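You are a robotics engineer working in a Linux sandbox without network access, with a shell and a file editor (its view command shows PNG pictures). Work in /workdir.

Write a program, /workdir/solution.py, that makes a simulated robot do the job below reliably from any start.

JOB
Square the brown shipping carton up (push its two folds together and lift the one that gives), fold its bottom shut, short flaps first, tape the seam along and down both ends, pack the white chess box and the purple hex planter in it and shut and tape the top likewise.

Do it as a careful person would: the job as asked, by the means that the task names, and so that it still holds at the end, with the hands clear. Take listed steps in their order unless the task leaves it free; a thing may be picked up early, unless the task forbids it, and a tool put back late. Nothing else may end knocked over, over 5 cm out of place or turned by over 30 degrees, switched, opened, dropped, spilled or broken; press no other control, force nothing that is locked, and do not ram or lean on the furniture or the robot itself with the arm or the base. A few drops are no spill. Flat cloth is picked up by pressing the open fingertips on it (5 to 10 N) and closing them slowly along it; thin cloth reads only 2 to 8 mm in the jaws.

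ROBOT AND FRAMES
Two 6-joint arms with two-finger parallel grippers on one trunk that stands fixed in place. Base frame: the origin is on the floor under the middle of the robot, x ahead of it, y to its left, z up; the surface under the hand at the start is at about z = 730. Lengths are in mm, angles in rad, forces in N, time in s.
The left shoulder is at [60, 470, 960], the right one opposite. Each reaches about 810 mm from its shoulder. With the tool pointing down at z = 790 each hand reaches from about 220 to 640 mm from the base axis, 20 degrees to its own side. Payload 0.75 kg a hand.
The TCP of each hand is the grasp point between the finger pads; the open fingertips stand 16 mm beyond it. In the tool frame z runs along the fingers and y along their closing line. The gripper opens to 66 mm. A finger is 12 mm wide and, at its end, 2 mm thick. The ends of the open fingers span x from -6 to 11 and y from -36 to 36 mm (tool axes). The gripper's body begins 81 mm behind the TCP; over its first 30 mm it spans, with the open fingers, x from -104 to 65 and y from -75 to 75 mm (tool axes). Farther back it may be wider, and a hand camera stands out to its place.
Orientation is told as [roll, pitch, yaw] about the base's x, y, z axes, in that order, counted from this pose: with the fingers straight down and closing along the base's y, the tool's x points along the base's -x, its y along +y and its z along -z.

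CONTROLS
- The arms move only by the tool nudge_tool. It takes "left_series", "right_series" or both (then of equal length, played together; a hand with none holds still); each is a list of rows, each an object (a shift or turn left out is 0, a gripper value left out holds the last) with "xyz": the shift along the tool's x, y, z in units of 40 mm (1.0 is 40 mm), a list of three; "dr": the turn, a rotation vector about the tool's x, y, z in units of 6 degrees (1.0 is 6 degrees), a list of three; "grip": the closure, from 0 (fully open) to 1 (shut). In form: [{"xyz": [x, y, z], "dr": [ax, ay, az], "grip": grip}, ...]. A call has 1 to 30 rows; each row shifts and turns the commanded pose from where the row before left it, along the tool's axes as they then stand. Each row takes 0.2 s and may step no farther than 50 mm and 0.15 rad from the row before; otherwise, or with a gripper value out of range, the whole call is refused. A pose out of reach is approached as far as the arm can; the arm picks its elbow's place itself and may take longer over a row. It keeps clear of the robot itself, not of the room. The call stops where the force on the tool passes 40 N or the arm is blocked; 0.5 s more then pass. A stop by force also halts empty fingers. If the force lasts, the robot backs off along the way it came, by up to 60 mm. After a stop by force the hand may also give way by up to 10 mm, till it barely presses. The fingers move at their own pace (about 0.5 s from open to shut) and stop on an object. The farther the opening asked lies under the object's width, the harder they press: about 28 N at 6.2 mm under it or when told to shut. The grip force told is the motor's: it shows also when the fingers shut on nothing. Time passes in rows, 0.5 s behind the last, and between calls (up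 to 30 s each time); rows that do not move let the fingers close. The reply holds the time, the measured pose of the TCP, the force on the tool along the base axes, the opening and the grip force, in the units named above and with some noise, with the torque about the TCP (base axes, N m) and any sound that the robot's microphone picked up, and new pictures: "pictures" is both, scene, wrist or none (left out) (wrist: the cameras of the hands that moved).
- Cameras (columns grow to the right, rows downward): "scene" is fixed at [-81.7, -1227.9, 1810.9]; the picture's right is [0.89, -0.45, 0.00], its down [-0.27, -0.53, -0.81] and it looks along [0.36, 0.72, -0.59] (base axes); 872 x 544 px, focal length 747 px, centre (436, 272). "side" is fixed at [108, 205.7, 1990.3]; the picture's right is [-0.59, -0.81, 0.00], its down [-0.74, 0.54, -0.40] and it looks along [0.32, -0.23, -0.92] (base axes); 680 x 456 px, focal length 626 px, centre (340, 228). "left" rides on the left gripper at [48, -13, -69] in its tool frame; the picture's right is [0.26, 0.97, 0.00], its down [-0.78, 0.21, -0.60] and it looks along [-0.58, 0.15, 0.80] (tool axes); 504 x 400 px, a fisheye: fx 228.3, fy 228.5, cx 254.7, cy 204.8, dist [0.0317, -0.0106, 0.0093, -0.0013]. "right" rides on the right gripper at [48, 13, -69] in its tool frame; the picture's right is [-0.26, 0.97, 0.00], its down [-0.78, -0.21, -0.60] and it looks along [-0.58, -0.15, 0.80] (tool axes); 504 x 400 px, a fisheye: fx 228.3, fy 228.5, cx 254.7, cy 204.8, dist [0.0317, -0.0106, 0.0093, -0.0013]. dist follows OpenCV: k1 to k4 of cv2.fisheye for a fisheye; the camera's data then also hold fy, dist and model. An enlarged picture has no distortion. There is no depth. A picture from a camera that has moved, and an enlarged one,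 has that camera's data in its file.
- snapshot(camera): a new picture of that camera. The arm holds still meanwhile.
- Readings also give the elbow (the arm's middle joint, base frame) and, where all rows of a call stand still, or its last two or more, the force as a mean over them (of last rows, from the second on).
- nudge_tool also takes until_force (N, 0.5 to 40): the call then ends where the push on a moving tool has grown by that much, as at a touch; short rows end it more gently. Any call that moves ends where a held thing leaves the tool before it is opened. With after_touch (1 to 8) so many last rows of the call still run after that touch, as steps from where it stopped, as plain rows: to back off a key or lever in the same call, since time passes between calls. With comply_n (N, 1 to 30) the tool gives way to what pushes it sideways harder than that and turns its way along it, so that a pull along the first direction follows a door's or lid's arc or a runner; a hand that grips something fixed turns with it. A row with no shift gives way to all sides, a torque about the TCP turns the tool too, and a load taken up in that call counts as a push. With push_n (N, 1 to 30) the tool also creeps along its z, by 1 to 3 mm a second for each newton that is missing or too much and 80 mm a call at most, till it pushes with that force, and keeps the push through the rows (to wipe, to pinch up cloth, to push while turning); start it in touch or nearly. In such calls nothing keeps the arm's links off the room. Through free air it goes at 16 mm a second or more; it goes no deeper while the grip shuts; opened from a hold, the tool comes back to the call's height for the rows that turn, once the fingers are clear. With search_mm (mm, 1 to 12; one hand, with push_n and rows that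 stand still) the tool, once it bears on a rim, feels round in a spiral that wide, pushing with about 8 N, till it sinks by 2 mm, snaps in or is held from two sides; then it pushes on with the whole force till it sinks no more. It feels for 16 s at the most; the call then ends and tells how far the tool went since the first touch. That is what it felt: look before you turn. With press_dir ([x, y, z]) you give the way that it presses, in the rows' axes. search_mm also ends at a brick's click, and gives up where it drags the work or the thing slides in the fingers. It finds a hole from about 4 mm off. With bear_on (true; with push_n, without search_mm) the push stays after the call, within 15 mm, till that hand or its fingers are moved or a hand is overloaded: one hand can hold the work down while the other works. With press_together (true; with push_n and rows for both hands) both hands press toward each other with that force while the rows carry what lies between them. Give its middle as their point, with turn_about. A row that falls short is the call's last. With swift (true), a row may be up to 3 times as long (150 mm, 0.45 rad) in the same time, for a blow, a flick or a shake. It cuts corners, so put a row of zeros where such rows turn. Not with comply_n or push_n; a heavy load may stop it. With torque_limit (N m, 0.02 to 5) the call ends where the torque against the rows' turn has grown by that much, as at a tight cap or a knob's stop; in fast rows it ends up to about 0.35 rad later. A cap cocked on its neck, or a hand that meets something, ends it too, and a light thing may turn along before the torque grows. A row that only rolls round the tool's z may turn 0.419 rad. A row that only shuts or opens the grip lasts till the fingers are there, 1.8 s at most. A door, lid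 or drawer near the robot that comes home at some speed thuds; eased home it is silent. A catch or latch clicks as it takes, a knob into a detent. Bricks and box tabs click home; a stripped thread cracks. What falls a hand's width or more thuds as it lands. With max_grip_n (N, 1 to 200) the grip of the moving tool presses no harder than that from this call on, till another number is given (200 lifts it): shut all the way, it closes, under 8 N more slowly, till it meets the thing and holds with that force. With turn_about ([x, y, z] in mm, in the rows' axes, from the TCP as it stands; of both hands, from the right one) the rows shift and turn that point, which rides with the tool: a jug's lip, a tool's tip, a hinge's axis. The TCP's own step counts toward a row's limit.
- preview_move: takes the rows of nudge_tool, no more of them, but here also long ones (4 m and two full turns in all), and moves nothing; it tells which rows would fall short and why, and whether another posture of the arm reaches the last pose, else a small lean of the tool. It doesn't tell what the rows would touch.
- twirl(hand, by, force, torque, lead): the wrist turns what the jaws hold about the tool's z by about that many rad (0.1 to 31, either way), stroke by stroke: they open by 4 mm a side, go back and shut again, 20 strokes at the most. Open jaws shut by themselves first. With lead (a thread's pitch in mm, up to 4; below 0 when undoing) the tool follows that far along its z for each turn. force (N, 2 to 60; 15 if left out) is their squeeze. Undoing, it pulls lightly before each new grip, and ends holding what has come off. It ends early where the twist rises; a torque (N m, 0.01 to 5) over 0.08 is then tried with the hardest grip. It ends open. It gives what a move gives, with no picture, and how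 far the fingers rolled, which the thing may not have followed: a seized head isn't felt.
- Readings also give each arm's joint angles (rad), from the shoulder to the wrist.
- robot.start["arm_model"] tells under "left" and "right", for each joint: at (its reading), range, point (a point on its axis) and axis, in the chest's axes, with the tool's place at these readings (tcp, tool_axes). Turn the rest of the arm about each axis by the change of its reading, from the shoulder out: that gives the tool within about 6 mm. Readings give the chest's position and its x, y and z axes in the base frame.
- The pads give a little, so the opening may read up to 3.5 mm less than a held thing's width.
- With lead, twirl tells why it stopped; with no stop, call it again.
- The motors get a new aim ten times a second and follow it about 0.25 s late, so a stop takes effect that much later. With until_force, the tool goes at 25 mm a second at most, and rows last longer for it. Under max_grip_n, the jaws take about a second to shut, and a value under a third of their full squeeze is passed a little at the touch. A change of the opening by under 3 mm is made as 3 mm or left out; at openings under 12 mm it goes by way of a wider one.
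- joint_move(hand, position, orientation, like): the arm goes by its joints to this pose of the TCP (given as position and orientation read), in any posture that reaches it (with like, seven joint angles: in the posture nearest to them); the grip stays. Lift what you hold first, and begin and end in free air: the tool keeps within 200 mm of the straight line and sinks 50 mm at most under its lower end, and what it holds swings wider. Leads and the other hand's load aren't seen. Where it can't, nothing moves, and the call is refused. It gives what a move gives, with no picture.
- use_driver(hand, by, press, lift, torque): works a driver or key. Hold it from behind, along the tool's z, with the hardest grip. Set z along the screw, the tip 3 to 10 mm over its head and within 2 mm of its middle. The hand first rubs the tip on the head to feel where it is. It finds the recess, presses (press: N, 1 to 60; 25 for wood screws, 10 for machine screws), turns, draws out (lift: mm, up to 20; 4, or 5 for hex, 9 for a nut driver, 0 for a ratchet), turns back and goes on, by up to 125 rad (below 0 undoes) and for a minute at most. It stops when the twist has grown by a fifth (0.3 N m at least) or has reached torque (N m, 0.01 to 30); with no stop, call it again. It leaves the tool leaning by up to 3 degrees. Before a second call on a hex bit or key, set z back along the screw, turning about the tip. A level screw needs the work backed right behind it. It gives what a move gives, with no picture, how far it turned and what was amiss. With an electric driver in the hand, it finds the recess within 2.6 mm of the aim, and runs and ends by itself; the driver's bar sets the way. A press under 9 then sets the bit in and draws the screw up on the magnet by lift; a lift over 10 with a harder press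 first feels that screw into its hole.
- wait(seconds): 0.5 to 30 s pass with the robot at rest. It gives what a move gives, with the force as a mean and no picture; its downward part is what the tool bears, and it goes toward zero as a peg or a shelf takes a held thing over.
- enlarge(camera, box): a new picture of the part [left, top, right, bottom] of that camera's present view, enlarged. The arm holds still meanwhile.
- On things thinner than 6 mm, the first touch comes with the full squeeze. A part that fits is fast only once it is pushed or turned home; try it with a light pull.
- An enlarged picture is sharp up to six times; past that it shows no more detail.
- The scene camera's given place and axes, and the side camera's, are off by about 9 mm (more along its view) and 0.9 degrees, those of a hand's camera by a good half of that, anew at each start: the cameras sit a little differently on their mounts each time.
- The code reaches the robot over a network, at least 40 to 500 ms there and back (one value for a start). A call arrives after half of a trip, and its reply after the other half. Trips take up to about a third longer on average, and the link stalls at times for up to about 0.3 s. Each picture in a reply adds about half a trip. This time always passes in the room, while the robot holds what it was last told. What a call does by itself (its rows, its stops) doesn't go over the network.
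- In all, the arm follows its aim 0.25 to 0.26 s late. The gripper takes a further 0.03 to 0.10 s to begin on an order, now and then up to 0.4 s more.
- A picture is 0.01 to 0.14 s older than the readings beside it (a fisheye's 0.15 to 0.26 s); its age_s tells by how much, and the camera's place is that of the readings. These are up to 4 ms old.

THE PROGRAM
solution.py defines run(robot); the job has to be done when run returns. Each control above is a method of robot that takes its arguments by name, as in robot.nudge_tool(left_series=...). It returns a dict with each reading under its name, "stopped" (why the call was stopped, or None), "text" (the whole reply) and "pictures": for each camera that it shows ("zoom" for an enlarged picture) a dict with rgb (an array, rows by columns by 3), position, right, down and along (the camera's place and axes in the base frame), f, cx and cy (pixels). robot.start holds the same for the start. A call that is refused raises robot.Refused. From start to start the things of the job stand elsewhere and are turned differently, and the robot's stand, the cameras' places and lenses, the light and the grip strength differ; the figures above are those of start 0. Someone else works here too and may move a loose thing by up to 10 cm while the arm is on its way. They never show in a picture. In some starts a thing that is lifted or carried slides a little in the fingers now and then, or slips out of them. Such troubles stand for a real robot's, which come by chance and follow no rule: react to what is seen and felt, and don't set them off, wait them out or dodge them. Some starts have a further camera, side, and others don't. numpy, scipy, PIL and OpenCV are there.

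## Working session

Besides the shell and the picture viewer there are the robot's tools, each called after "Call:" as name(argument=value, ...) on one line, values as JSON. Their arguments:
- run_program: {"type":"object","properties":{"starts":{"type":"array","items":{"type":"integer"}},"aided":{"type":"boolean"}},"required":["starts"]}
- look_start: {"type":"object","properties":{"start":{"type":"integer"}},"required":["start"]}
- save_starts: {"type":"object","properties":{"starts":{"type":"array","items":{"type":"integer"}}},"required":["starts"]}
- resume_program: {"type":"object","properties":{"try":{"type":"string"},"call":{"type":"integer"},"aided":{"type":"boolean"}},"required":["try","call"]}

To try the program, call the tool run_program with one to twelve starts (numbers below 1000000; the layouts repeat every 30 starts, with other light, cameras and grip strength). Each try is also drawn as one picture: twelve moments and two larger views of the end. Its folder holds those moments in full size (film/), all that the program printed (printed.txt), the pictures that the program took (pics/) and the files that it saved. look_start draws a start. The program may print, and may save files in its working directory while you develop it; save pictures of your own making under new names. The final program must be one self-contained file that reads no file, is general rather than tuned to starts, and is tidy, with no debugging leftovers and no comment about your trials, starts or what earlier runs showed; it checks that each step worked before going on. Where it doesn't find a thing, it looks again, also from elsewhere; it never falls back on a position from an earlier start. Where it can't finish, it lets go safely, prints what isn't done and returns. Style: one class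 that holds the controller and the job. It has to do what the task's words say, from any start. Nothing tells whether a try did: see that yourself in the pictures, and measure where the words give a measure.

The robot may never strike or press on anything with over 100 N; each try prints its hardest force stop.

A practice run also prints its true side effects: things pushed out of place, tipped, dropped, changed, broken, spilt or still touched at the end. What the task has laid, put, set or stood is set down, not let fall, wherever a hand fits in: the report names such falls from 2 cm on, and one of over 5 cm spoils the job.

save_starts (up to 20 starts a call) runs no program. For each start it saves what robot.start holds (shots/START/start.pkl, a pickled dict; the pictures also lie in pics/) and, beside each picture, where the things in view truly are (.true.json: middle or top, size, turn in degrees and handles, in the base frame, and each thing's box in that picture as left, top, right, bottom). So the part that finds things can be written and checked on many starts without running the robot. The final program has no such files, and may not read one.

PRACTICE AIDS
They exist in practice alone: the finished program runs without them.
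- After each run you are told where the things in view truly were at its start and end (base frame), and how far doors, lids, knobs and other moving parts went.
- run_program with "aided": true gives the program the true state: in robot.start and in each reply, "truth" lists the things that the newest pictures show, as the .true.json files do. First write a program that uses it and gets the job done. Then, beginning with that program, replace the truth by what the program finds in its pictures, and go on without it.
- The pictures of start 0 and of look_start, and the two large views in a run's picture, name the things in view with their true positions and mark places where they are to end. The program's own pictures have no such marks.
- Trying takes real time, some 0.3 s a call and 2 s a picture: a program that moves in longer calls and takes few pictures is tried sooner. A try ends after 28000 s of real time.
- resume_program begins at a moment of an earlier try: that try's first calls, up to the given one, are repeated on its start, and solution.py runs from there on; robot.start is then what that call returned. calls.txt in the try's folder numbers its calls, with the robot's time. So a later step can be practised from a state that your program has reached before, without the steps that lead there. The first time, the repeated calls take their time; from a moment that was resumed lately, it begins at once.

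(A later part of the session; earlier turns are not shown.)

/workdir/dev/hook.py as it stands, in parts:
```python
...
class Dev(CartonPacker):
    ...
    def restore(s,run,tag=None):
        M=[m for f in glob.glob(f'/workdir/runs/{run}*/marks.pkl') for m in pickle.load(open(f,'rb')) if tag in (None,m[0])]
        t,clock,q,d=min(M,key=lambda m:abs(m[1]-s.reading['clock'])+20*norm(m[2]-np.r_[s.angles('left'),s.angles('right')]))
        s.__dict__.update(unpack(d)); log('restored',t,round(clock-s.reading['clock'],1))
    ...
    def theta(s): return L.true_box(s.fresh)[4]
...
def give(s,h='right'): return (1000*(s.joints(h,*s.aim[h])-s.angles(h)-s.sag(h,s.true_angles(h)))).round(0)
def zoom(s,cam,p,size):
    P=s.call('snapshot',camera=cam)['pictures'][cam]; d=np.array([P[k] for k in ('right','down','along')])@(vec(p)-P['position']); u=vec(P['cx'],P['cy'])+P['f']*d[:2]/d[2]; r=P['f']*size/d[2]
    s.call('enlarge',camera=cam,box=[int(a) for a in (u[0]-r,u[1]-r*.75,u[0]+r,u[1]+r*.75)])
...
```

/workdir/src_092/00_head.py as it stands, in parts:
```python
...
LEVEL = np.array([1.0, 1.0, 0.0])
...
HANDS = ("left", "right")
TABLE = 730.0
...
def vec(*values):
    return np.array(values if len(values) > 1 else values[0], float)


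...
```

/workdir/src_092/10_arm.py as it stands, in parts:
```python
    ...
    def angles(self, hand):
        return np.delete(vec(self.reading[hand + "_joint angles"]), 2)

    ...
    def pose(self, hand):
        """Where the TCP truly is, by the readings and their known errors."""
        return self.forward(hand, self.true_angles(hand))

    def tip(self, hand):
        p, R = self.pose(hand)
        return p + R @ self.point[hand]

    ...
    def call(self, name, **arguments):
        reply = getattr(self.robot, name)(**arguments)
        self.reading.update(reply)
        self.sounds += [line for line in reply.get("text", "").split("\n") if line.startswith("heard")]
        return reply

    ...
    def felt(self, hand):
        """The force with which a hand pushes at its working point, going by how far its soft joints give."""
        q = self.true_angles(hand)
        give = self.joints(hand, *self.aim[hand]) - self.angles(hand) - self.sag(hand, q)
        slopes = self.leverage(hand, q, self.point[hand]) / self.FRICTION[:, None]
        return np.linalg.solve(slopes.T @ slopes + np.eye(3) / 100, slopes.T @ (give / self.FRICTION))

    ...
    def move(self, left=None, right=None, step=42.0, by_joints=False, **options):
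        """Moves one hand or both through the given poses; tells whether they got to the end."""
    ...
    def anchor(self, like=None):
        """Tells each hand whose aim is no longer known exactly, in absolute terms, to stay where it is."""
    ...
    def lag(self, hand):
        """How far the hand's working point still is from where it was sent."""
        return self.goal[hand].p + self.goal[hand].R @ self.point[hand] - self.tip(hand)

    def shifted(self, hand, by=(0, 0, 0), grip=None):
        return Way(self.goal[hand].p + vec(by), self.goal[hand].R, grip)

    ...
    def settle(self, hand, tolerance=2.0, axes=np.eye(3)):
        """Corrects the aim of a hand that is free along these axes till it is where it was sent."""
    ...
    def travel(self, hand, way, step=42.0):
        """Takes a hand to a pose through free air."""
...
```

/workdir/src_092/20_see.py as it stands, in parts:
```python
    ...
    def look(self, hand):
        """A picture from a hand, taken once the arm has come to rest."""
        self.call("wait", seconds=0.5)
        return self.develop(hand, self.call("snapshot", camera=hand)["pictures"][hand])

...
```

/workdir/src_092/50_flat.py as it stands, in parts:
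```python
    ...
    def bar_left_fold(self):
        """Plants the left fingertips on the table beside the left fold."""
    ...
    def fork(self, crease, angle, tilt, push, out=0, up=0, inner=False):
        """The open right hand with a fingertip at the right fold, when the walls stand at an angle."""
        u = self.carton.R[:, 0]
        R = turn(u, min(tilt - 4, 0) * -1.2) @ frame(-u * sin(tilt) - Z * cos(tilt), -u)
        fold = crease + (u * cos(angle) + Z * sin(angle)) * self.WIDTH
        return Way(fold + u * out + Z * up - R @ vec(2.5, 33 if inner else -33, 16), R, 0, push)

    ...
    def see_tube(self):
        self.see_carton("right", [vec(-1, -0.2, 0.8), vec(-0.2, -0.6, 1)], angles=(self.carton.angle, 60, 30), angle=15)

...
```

View /workdir/view/a.png

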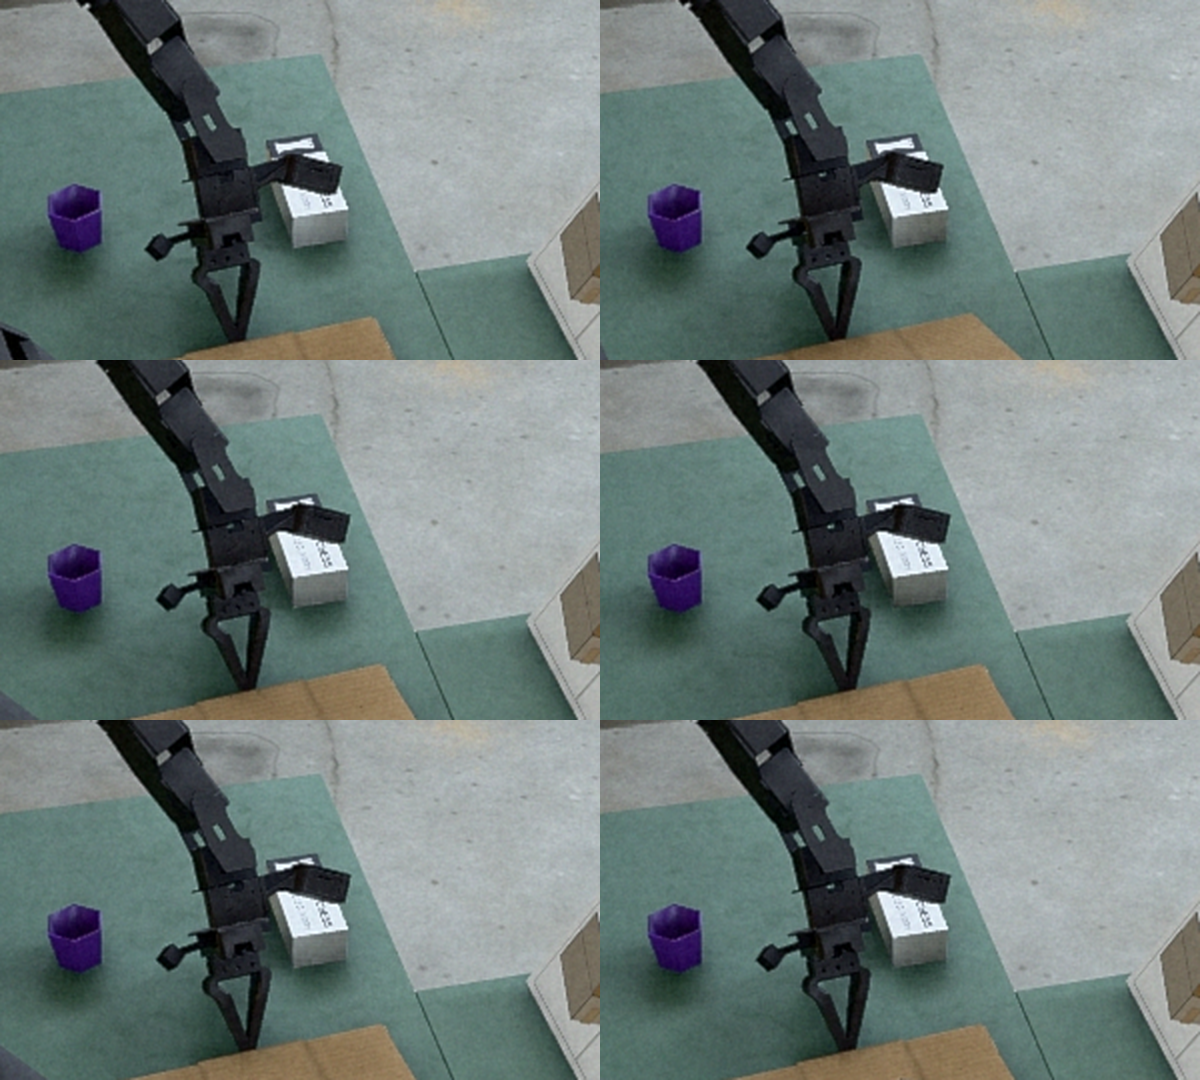

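```bash
cd /workdir; python - <<'E'
from PIL import Image
ims=[Image.open(f'runs/092_start20/pics/{n}_scene.png').convert('RGB') for n in ('177','179','213','215')]
W=Image.new('RGB',(1120,880))
for k,i in enumerate(ims): W.paste(i.crop((320,230,600,450)).resize((560,440),Image.LANCZOS),((k%2)*560,(k//2)*440))
W.save('view/a.png')
E
```

```text
(no output)
```

View /workdir/view/a.png

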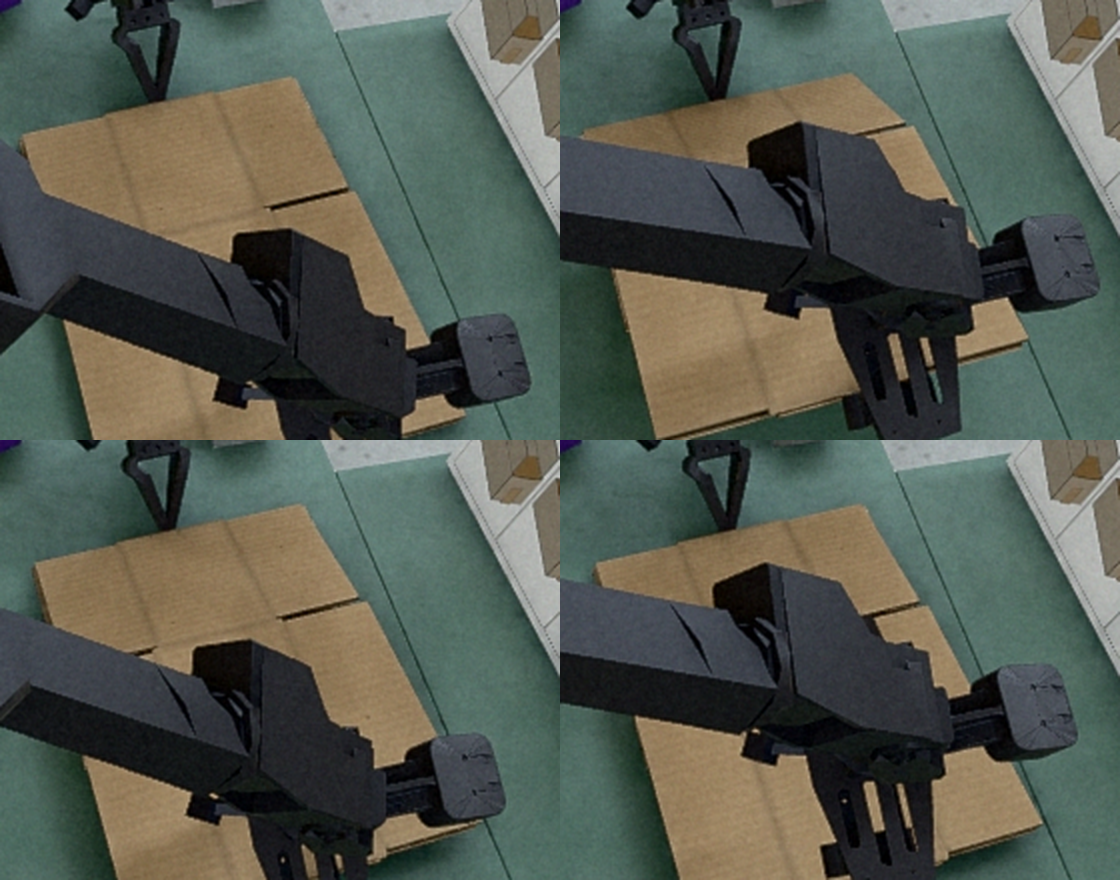

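```bash
cd /workdir; sed -n 184,190p runs/092_start20/calls.txt; cat > tests/ajar.py <<'E'
def test(c):
    c.restore('092_start20','step1'); c.adrift=set(HANDS); c.anchor()
    c.move(left=c.shifted('left',Z*40)); c.carton=c.carton._replace(angle=8.); c.see_tube(); c.bar_left_fold()
    planted=c.goal['left']; u=c.carton.R[:,0]
    def crease():
        middle=c.carton.p*LEVEL+Z*(TABLE+c.PLY); return middle+u*((c.tip('left')-middle)@u+c.LENGTH+3)
    def edge():
        p,R=c.pose('right'); return p+R@vec(2.5,-33,16)
    def bracing(force): return planted._replace(push=planted.push+u*force*.6)
    def pr(tag):
        c.call('snapshot',camera='scene'); p,uu,v,w=c.box()
        log(tag,f"e{(edge()-crease())@np.array([u,Z]).T} th{c.theta():.1f} tilt{np.degrees(np.arcsin(uu[2])):.1f} lag{I(c.lag('right'))} trim{I(c.trim['right'])} felt{c.felt('right').round(1)} F{I(vec(c.reading['right_force']))} give{give(c)} L{I(c.lag('left'))}")
    for up,force in ((-5,10),(-5,5),(-10,5),(-10,8)):
        u,start=c.carton.R[:,0],c.carton.angle
        c.travel('right',c.fork(crease(),start,22,None,32,30))
        c.move(left=planted,right=c.fork(crease(),start,22,None,28,up),step=10); c.settle('right',.8); pr(f'--- standoff {up} {force}')
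        c.move(left=[planted,bracing(force)],step=6,right=[c.fork(crease(),start,22,push,out,up) for push,out in ((None,4),(-u*force,-6))]); pr('pushed')
        K=crease()
        for share in (.25,.5,.75,1):
            c.move(right=c.fork(K,start+(32-start)*share,22,-u*force*(1-share**2/2),0,up),left=bracing(force/2),step=5); pr(f'{share}')
        c.move(right=[c.fork(crease(),angle,22,None,out) for angle,out in ((16,7),(4,4))],step=12)
        c.move(left=planted,right=[c.fork(crease(),start,22,None,28,above) for above in (2,30)],step=12)
        c.see_tube()
E
tools/build tests/ajar.py
```

```text
184 287.4 s nudge_tool
185 289.6 s nudge_tool
186 289.8 s snapshot
187 293.1 s nudge_tool
188 293.3 s snapshot
189 295.4 s nudge_tool
190 297.2 s nudge_tool
2085 solution.py
```

Call:
resume_program(try="092_start20", call=188, aided=true)

```text
start 20: the program ran to its end; ended at 422 s after 104 calls; force stops 0; side effects: none; picture: runs/093_start20/film.png
truly, at the start (base frame, mm): brown shipping carton middle [411.0, -107.0, 732.0], turned -83.0 degrees; white chess box middle [499.0, 151.0, 749.0], turned -10.0 degrees; brown shipping carton inside top [366.0, -112.0, 803.0], turned -83.0 degrees; purple hex planter middle [266.0, 120.0, 751.0], turned 178.0 degrees; brown shipping carton back bottom flap middle [342.0, -256.0, 741.0], turned to 0.0 degrees (shut 90.0, open 0.0); brown shipping carton back wall middle [428.0, -246.0, 741.0], turned to 178.0 degrees (shut 90.0, open 0.0); brown shipping carton right bottom flap middle [350.0, -291.0, 734.0], turned to -0.0 degrees (shut 90.0, open 0.0); brown shipping carton front bottom flap middle [325.0, -117.0, 732.0], turned to 0.0 degrees (shut 90.0, open 0.0); brown shipping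 carton right wall middle [432.0, -281.0, 734.0], turned to 2.0 degrees (shut 90.0, open 0.0); brown shipping carton left bottom flap middle [325.0, -82.0, 738.0], turned to 0.0 degrees (shut 90.0, open 0.0); brown shipping carton left wall middle [406.0, -72.0, 738.0], turned to 2.0 degrees (shut 90.0, open 0.0); brown shipping carton back top flap middle [514.0, -235.0, 741.0], turned to 0.0 degrees (shut 90.0, open 0.0); brown shipping carton right top flap middle [514.0, -270.0, 734.0], turned to -0.0 degrees (shut 90.0, open 0.0); brown shipping carton front top flap middle [496.0, -96.0, 732.0], turned to 0.0 degrees (shut 90.0, open 0.0); brown shipping carton left top flap middle [488.0, -62.0, 738.0], turned to 0.0 degrees (shut 90.0, open 0.0)
truly, at the end (base frame, mm): brown shipping carton middle [434.0, -66.0, 732.0], turned -87.0 degrees; white chess box middle [514.0, 194.0, 749.0], turned -89.0 degrees; brown shipping carton inside top [389.0, -68.0, 803.0], turned -87.0 degrees; purple hex planter middle [297.0, 193.0, 751.0], turned 176.0 degrees; brown shipping carton left wall middle [432.0, -29.0, 750.0], turned to 12.0 degrees (shut 90.0, open 0.0); brown shipping carton left top flap middle [515.0, -25.0, 750.0], turned to 0.1 degrees (shut 90.0, open 0.0); brown shipping carton left bottom flap middle [350.0, -33.0, 750.0], turned to 0.1 degrees (shut 90.0, open 0.0); brown shipping carton front top flap middle [520.0, -62.0, 732.0], turned to 0.4 degrees (shut 90.0, open 0.0); brown shipping carton front bottom flap middle [348.0, -70.0, 732.0], turned to 0.4 degrees (shut 90.0, open 0.0); brown shipping carton back bottom flap middle [354.0, -207.0, 765.0], turned to 0.2 degrees (shut 90.0, open 0.0); brown shipping carton back wall middle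 [440.0, -203.0, 765.0], turned to 168.0 degrees (shut 90.0, open 0.0); brown shipping carton right bottom flap middle [360.0, -243.0, 746.0], turned to 0.1 degrees (shut 90.0, open 0.0); brown shipping carton right wall middle [442.0, -240.0, 746.0], turned to 12.0 degrees (shut 90.0, open 0.0); brown shipping carton back top flap middle [527.0, -199.0, 765.0], turned to 0.1 degrees (shut 90.0, open 0.0); brown shipping carton right top flap middle [524.0, -236.0, 747.0], turned to 0.5 degrees (shut 90.0, open 0.0); carton leaflet middle [787.0, -146.0, 863.0], turned -90.0 degrees
truly, parts that move: brown shipping carton back bottom flap turns from 90 (shut) to 0 (open) degrees: 0 at the start, 0 to 0.2 on the way, 0.2 at the end; brown shipping carton back wall turns from 90 (shut) to 0 (open) degrees: 178 at the start, 144.6 to 178 on the way, 168 at the end; brown shipping carton right bottom flap turns from 90 (shut) to 0 (open) degrees: -0 at the start, -0 to 0.2 on the way, 0.1 at the end; brown shipping carton front bottom flap turns from 90 (shut) to 0 (open) degrees: 0 at the start, 0 to 0.5 on the way, 0.4 at the end; brown shipping carton right wall turns from 90 (shut) to 0 (open) degrees: 2 at the start, 2 to 35.4 on the way, 12 at the end; brown shipping carton left bottom flap turns from 90 (shut) to 0 (open) degrees: 0 at the start, 0 to 0.1 on the way, 0.1 at the end; brown shipping carton left wall turns from 90 (shut) to 0 (open) degrees: 2 at the start, 2 to 35.4 on the way, 12 at the end; brown shipping carton back top flap turns from 90 (shut) to 0 (open) degrees: 0 at the start, 0 to 0.1 on the way, 0.1 at the end
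```

```bash
cd /workdir; cut -c1-200 runs/093_start20/log.txt | sed -E 's/B\[[^]]*\] T\[[^]]*\]//g; s/\(0,0,0,0\)//g; s/\. +/ /g; s/  +/ /g'
```

```text
restored step1 -149.2
 carton 0.92/319 at(436,-143,742) az-85 w6 err(1,-1,-1) -0.3 true w7 
--- standoff -5 10 e[166.86 10.33] th7.4 tilt0.0 lag(-1,0,0) trim(0,0,0) felt[ 0.7 1.1 -3.4] F(0,0,3) give[ 7 8 5 -1 -5 -6.] L(-1,-1,1)
pushed e[116.9 14.89] th16.0 tilt-0.1 lag(-1,-15,-6) trim(0,0,0) felt[ -0.6 9.6 -13.6] F(-4,-20,6) give[92 9 -9 39 2 10.] L(-5,-2,1)
0.25 e[108.89 33.05] th24.8 tilt-0.1 lag(0,-26,-10) trim(0,0,0) felt[-2 5.5 -8.6] F(10,-7,-3) give[62 -9 3 10 9 15.] L(-5,-1,1)
0.5 e[101.71 47.89] th31.6 tilt0.0 lag(4,-29,-9) trim(0,0,0) felt[-1 5.2 -9.3] F(0,-9,-4) give[54 -9 -7 6 2 7.] L(-4,-2,1)
0.75 e[95.61 60.36] th35.4 tilt0.8 lag(7,-29,-7) trim(0,0,0) felt[-0.6 3.3 -6.4] F(1,-5,-5) give[ 35 -12 -7 0 0 5.] L(-4,-2,1)
1 e[92.24 71.95] th27.6 tilt7.0 lag(7,-24,-5) trim(0,0,0) felt[-0.4 1.7 -4.6] F(0,-3,-6) give[ 20 -14 -9 -8 0 11.] L(-5,0,0)
 carton 0.93/314 at(435,-133,748) az-86 w11 err(2,0,0) 0.0 true w12 
--- standoff -5 5 e[164.3 22.3] th11.7 tilt-0.1 lag(0,-1,-1) trim(6,1,5) felt[-0.6 0.2 -1 ] F(-7,-3,2) give[ 4 9 -8 -5 3 6.] L(-4,0,1)
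pushed e[132.2 28.27] th12.3 tilt0.0 lag(-12,-1,-8) trim(6,1,5) felt[ 0.3 7 -9.1] F(-7,-16,5) give[65 7 -1 43 -2 0.] L(-4,-1,1)
0.25 e[129.42 41.14] th17.9 tilt-0.0 lag(-10,-6,-8) trim(6,1,5) felt[-0.1 4.8 -7.6] F(3,-7,-4) give[ 47 -15 2 20 -2 4.] L(-4,-2,1)
0.5 e[125.16 52.77] th22.9 tilt-0.1 lag(-9,-6,-8) trim(6,1,5) felt[-1 4.7 -8.6] F(1,-10,-3) give[ 51 -14 -4 11 4 10.] L(-4,-2,1)
0.75 e[119.7 64.44] th28.4 tilt-0.2 lag(-8,-7,-7) trim(6,1,5) felt[-0.3 4 -7.3] F(1,-9,-4) give[ 41 -16 -1 11 -1 6.] L(-5,-2,1)
1 e[114.75 74.93] th32.9 tilt0.1 lag(-6,-5,-6) trim(6,1,5) felt[-0.1 2.9 -5.6] F(0,-5,-5) give[ 29 -14 -6 6 -2 9.] L(-5,-2,1)
 carton 0.98/295 at(432,-130,748) az-87 w12 err(1,0,0) -0.3 true w12 
--- standoff -10 5 e[165.19 18.52] th11.9 tilt0.0 lag(0,-1,0) trim(6,2,5) felt[ 0.2 0.6 -1.2] F(-8,-2,3) give[ 4 7 -4 2 -1 -0.] L(-5,-2,1)
pushed e[118.73 23.79] th19.3 tilt-0.1 lag(-5,-11,-7) trim(6,2,5) felt[-0.5 4.2 -6 ] F(-6,-9,3) give[ 41 8 -11 20 2 4.] L(-5,-1,1)
0.25 e[114.62 35.01] th22.0 tilt0.9 lag(-2,-19,-6) trim(6,2,5) felt[-0.8 1.1 -1.7] F(9,0,-6) give[ 15 -17 6 3 4 4.] L(-5,-1,0)
0.5 e[108.17 47.94] th22.3 tilt3.8 lag(-2,-21,-7) trim(6,2,5) felt[-1.2 0.9 -2.2] F(2,-2,-5) give[ 16 -14 -7 -4 6 14.] L(-5,-1,0)
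0.75 e[106.61 58.2 ] th22.3 tilt5.8 lag(-1,-18,-6) trim(6,2,5) felt[ 0 1.1 -1.4] F(1,-3,-6) give[ 11 -17 -4 6 -1 2.] L(-4,-1,2)
1 e[104.54 66.94] th21.7 tilt7.5 lag(-2,-14,-4) trim(6,2,5) felt[ 0 1 -3.9] F(0,-2,-6) give[ 12 -21 -6 -11 -2 15.] L(-4,-1,2)
 carton 0.81/259 at(433,-132,749) az-88 w12 err(2,0,1) -0.5 true w12 
--- standoff -10 8 e[164.38 18.9 ] th11.9 tilt-0.1 lag(0,-1,-1) trim(6,1,5) felt[ 0.3 0.6 -2.4] F(-8,-2,2) give[ 5 5 -3 -3 -3 9.] L(-4,-1,1)
pushed e[115.72 26.65] th21.0 tilt-0.0 lag(-7,-15,-10) trim(6,1,5) felt[ 0.6 7.7 -10.8] F(-5,-15,5) give[68 6 -3 37 -4 2.] L(-4,0,2)
0.25 e[108.94 40.4 ] th27.4 tilt-0.1 lag(-4,-25,-12) trim(6,1,5) felt[-0.3 4.1 -6.7] F(9,-4,-3) give[ 39 -13 8 11 -0 7.] L(-3,0,2)
0.5 e[103.65 49.56] th32.0 tilt0.0 lag(-2,-26,-9) trim(6,1,5) felt[-0.6 3.6 -6.3] F(0,-7,-4) give[ 37 -19 -2 6 1 6.] L(-3,0,2)
0.75 e[99.15 60.83] th32.5 tilt2.0 lag(0,-25,-9) trim(6,1,5) felt[-0.6 2.1 -4.4] F(0,-4,-6) give[ 24 -15 -7 -1 2 11.] L(-3,0,2)
1 e[97.37 69.73] th24.6 tilt7.4 lag(0,-21,-7) trim(6,1,5) felt[ 0.5 1.6 -4.2] F(0,-3,-6) give[ 14 -20 -2 -5 -5 11.] L(-3,0,2)
 carton 0.86/279 at(432,-135,748) az-87 w11 err(2,0,-1) -0.0 true w12 
[104 t=421.3] end (real 123)
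```

```bash
cd /workdir; cat > tests/t.py <<'E'
def test(c):
    c.restore('092_start20','step1')
    for k in range(3):
        log(I(c.pose('right')[0]),c.angles('right').round(3),c.reading['right_force'],I(c.pose('left')[0]),c.reading['left_force']); c.call('wait',seconds=1)
    c.call('snapshot',camera='scene'); log(c.theta(),c.box()[1].round(2)); c.call('snapshot',camera='right')
    c.zoom('scene',c.pose('right')[0],120)
E
tools/build tests/t.py; python - <<'E'
import json,numpy as np
for l in open('runs/092_start20/shots.txt'):
    d=json.loads(l)
    if 176<=d['n']<=200: print(d['n'],d['cams'],d['pose']['right'],np.round(d['q']['right'],3))
E
```

```text
2068 solution.py
180 ['scene'] [[433.2, -296.1, 779.8], [0.356, -0.042, 0.025], 66.0] [ 0.276  0.48   1.974  0.583  0.641 -0.222]
186 ['scene'] [[433.0, -294.9, 774.1], [0.358, -0.04, 0.031], 66.0] [ 0.278  0.496  1.97   0.593  0.632 -0.239]
188 ['scene'] [[434.4, -290.4, 827.8], [0.337, -0.053, 0.037], 65.9] [ 0.298  0.367  1.946  0.468  0.747 -0.082]
193 ['right'] [[291.8, -220.6, 921.8], [0.058, -0.623, 0.204], 65.9] [ 1.058 -0.173  2.395 -0.803  0.59   1.442]
196 ['right'] [[388.5, -283.8, 968.1], [-0.461, 0.267, 2.323], 65.9] [ 0.606 -0.168  2.169 -0.279  0.656 -1.602]
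```

Call:
resume_program(try="092_start20", call=188, aided=true)

```text
start 20: the program ran to its end; ended at 299 s after 7 calls; force stops 0; side effects: order carton is still touched; picture: runs/094_start20/film.png
truly, at the start (base frame, mm): brown shipping carton middle [411.0, -107.0, 732.0], turned -83.0 degrees; white chess box middle [499.0, 151.0, 749.0], turned -10.0 degrees; brown shipping carton inside top [366.0, -112.0, 803.0], turned -83.0 degrees; purple hex planter middle [266.0, 120.0, 751.0], turned 178.0 degrees; brown shipping carton back bottom flap middle [342.0, -256.0, 741.0], turned to 0.0 degrees (shut 90.0, open 0.0); brown shipping carton back wall middle [428.0, -246.0, 741.0], turned to 178.0 degrees (shut 90.0, open 0.0); brown shipping carton right bottom flap middle [350.0, -291.0, 734.0], turned to -0.0 degrees (shut 90.0, open 0.0); brown shipping carton front bottom flap middle [325.0, -117.0, 732.0], turned to 0.0 degrees (shut 90.0, open 0.0); brown shipping carton right wall middle [432.0, -281.0, 734.0], turned to 2.0 degrees (shut 90.0, open 0.0); brown shipping carton left bottom flap middle [325.0, -82.0, 738.0], turned to 0.0 degrees (shut 90.0, open 0.0); brown shipping carton left wall middle [406.0, -72.0, 738.0], turned to 2.0 degrees (shut 90.0, open 0.0); brown shipping carton back top flap middle [514.0, -235.0, 741.0], turned to 0.0 degrees (shut 90.0, open 0.0); brown shipping carton right top flap middle [514.0, -270.0, 734.0], turned to -0.0 degrees (shut 90.0, open 0.0); brown shipping carton front top flap middle [496.0, -96.0, 732.0], turned to 0.0 degrees (shut 90.0, open 0.0); brown shipping carton left top flap middle [488.0, -62.0, 738.0], turned to 0.0 degrees (shut 90.0, open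 0.0)
truly, at the end (base frame, mm): brown shipping carton middle [438.0, -75.0, 732.0], turned -85.0 degrees; white chess box middle [514.0, 194.0, 749.0], turned -89.0 degrees; brown shipping carton inside top [393.0, -79.0, 804.0], turned -85.0 degrees; purple hex planter middle [297.0, 193.0, 751.0], turned 176.0 degrees; brown shipping carton left wall middle [435.0, -39.0, 744.0], turned to 7.0 degrees (shut 90.0, open 0.0); brown shipping carton right wall middle [452.0, -249.0, 740.0], turned to 7.0 degrees (shut 90.0, open 0.0); brown shipping carton back wall middle [449.0, -213.0, 753.0], turned to 173.0 degrees (shut 90.0, open 0.0); brown shipping carton left top flap middle [517.0, -32.0, 744.0], turned to 0.0 degrees (shut 90.0, open 0.0); brown shipping carton left bottom flap middle [352.0, -46.0, 745.0], turned to 0.1 degrees (shut 90.0, open 0.0); brown shipping carton right bottom flap middle [370.0, -256.0, 740.0], turned to 0.1 degrees (shut 90.0, open 0.0); brown shipping carton back bottom flap middle [363.0, -221.0, 753.0], turned to 0.2 degrees (shut 90.0, open 0.0); brown shipping carton right top flap middle [535.0, -242.0, 740.0], turned to 0.2 degrees (shut 90.0, open 0.0); brown shipping carton front top flap middle [524.0, -68.0, 732.0], turned to 0.4 degrees (shut 90.0, open 0.0); brown shipping carton front bottom flap middle [352.0, -82.0, 732.0], turned to 0.5 degrees (shut 90.0, open 0.0); brown shipping carton back top flap middle [535.0, -206.0, 753.0], turned to 0.1 degrees (shut 90.0, open 0.0); blue tape gun middle [675.0, -470.0, 759.0], turned -9.0 degrees
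truly, parts that move: brown shipping carton back bottom flap turns from 90 (shut) to 0 (open) degrees: 0 at the start, 0 to 0.2 on the way, 0.2 at the end; brown shipping carton back wall turns from 90 (shut) to 0 (open) degrees: 178 at the start, 173 to 178 on the way, 173 at the end; brown shipping carton right bottom flap turns from 90 (shut) to 0 (open) degrees: -0 at the start, -0 to 0.1 on the way, 0.1 at the end; brown shipping carton front bottom flap turns from 90 (shut) to 0 (open) degrees: 0 at the start, 0 to 0.5 on the way, 0.5 at the end; brown shipping carton right wall turns from 90 (shut) to 0 (open) degrees: 2 at the start, 2 to 7 on the way, 7 at the end; brown shipping carton left bottom flap turns from 90 (shut) to 0 (open) degrees: 0 at the start, 0 to 0.1 on the way, 0.1 at the end; brown shipping carton left wall turns from 90 (shut) to 0 (open) degrees: 2 at the start, 2 to 7 on the way, 7 at the end; brown shipping carton back top flap turns from 90 (shut) to 0 (open) degrees: 0 at the start, 0 to 0.1 on the way, 0.1 at the end
```

```bash
cd /workdir; ls; wc -l src/*.py; cat tools/build; cat tests/all.py
```

```text
dev
pics
runs
shots
solution.py
src
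src_087
src_088
src_090
src_092
start0
tests
tools
view
   120 src/00_head.py
   337 src/10_arm.py
   230 src/20_see.py
   173 src/25_shapes.py
    97 src/30_survey.py
   146 src/40_carry.py
   204 src/50_flat.py
    87 src/60_flaps.py
   347 src/70_tape.py
    55 src/80_flip.py
   123 src/85_pack.py
    36 src/90_job.py
     3 src/99_tail.py
  1958 total
#!/bin/bash
# build [test.py]: the final program, or with the development hook and a test
cd /workdir
if [ -n "$1" ]; then cat $(ls src/*.py | grep -v 99_) dev/hook.py "$1" > solution.py
else cat src/*.py | grep -vE '^\s*(self\.(probe|mark|roller|item)\(|log\(|self\.last = |if index < self\.first)' > solution.py; fi
python3 -c "import ast;ast.parse(open('solution.py').read())" && wc -l solution.py
def test(c):
    c.run()
```

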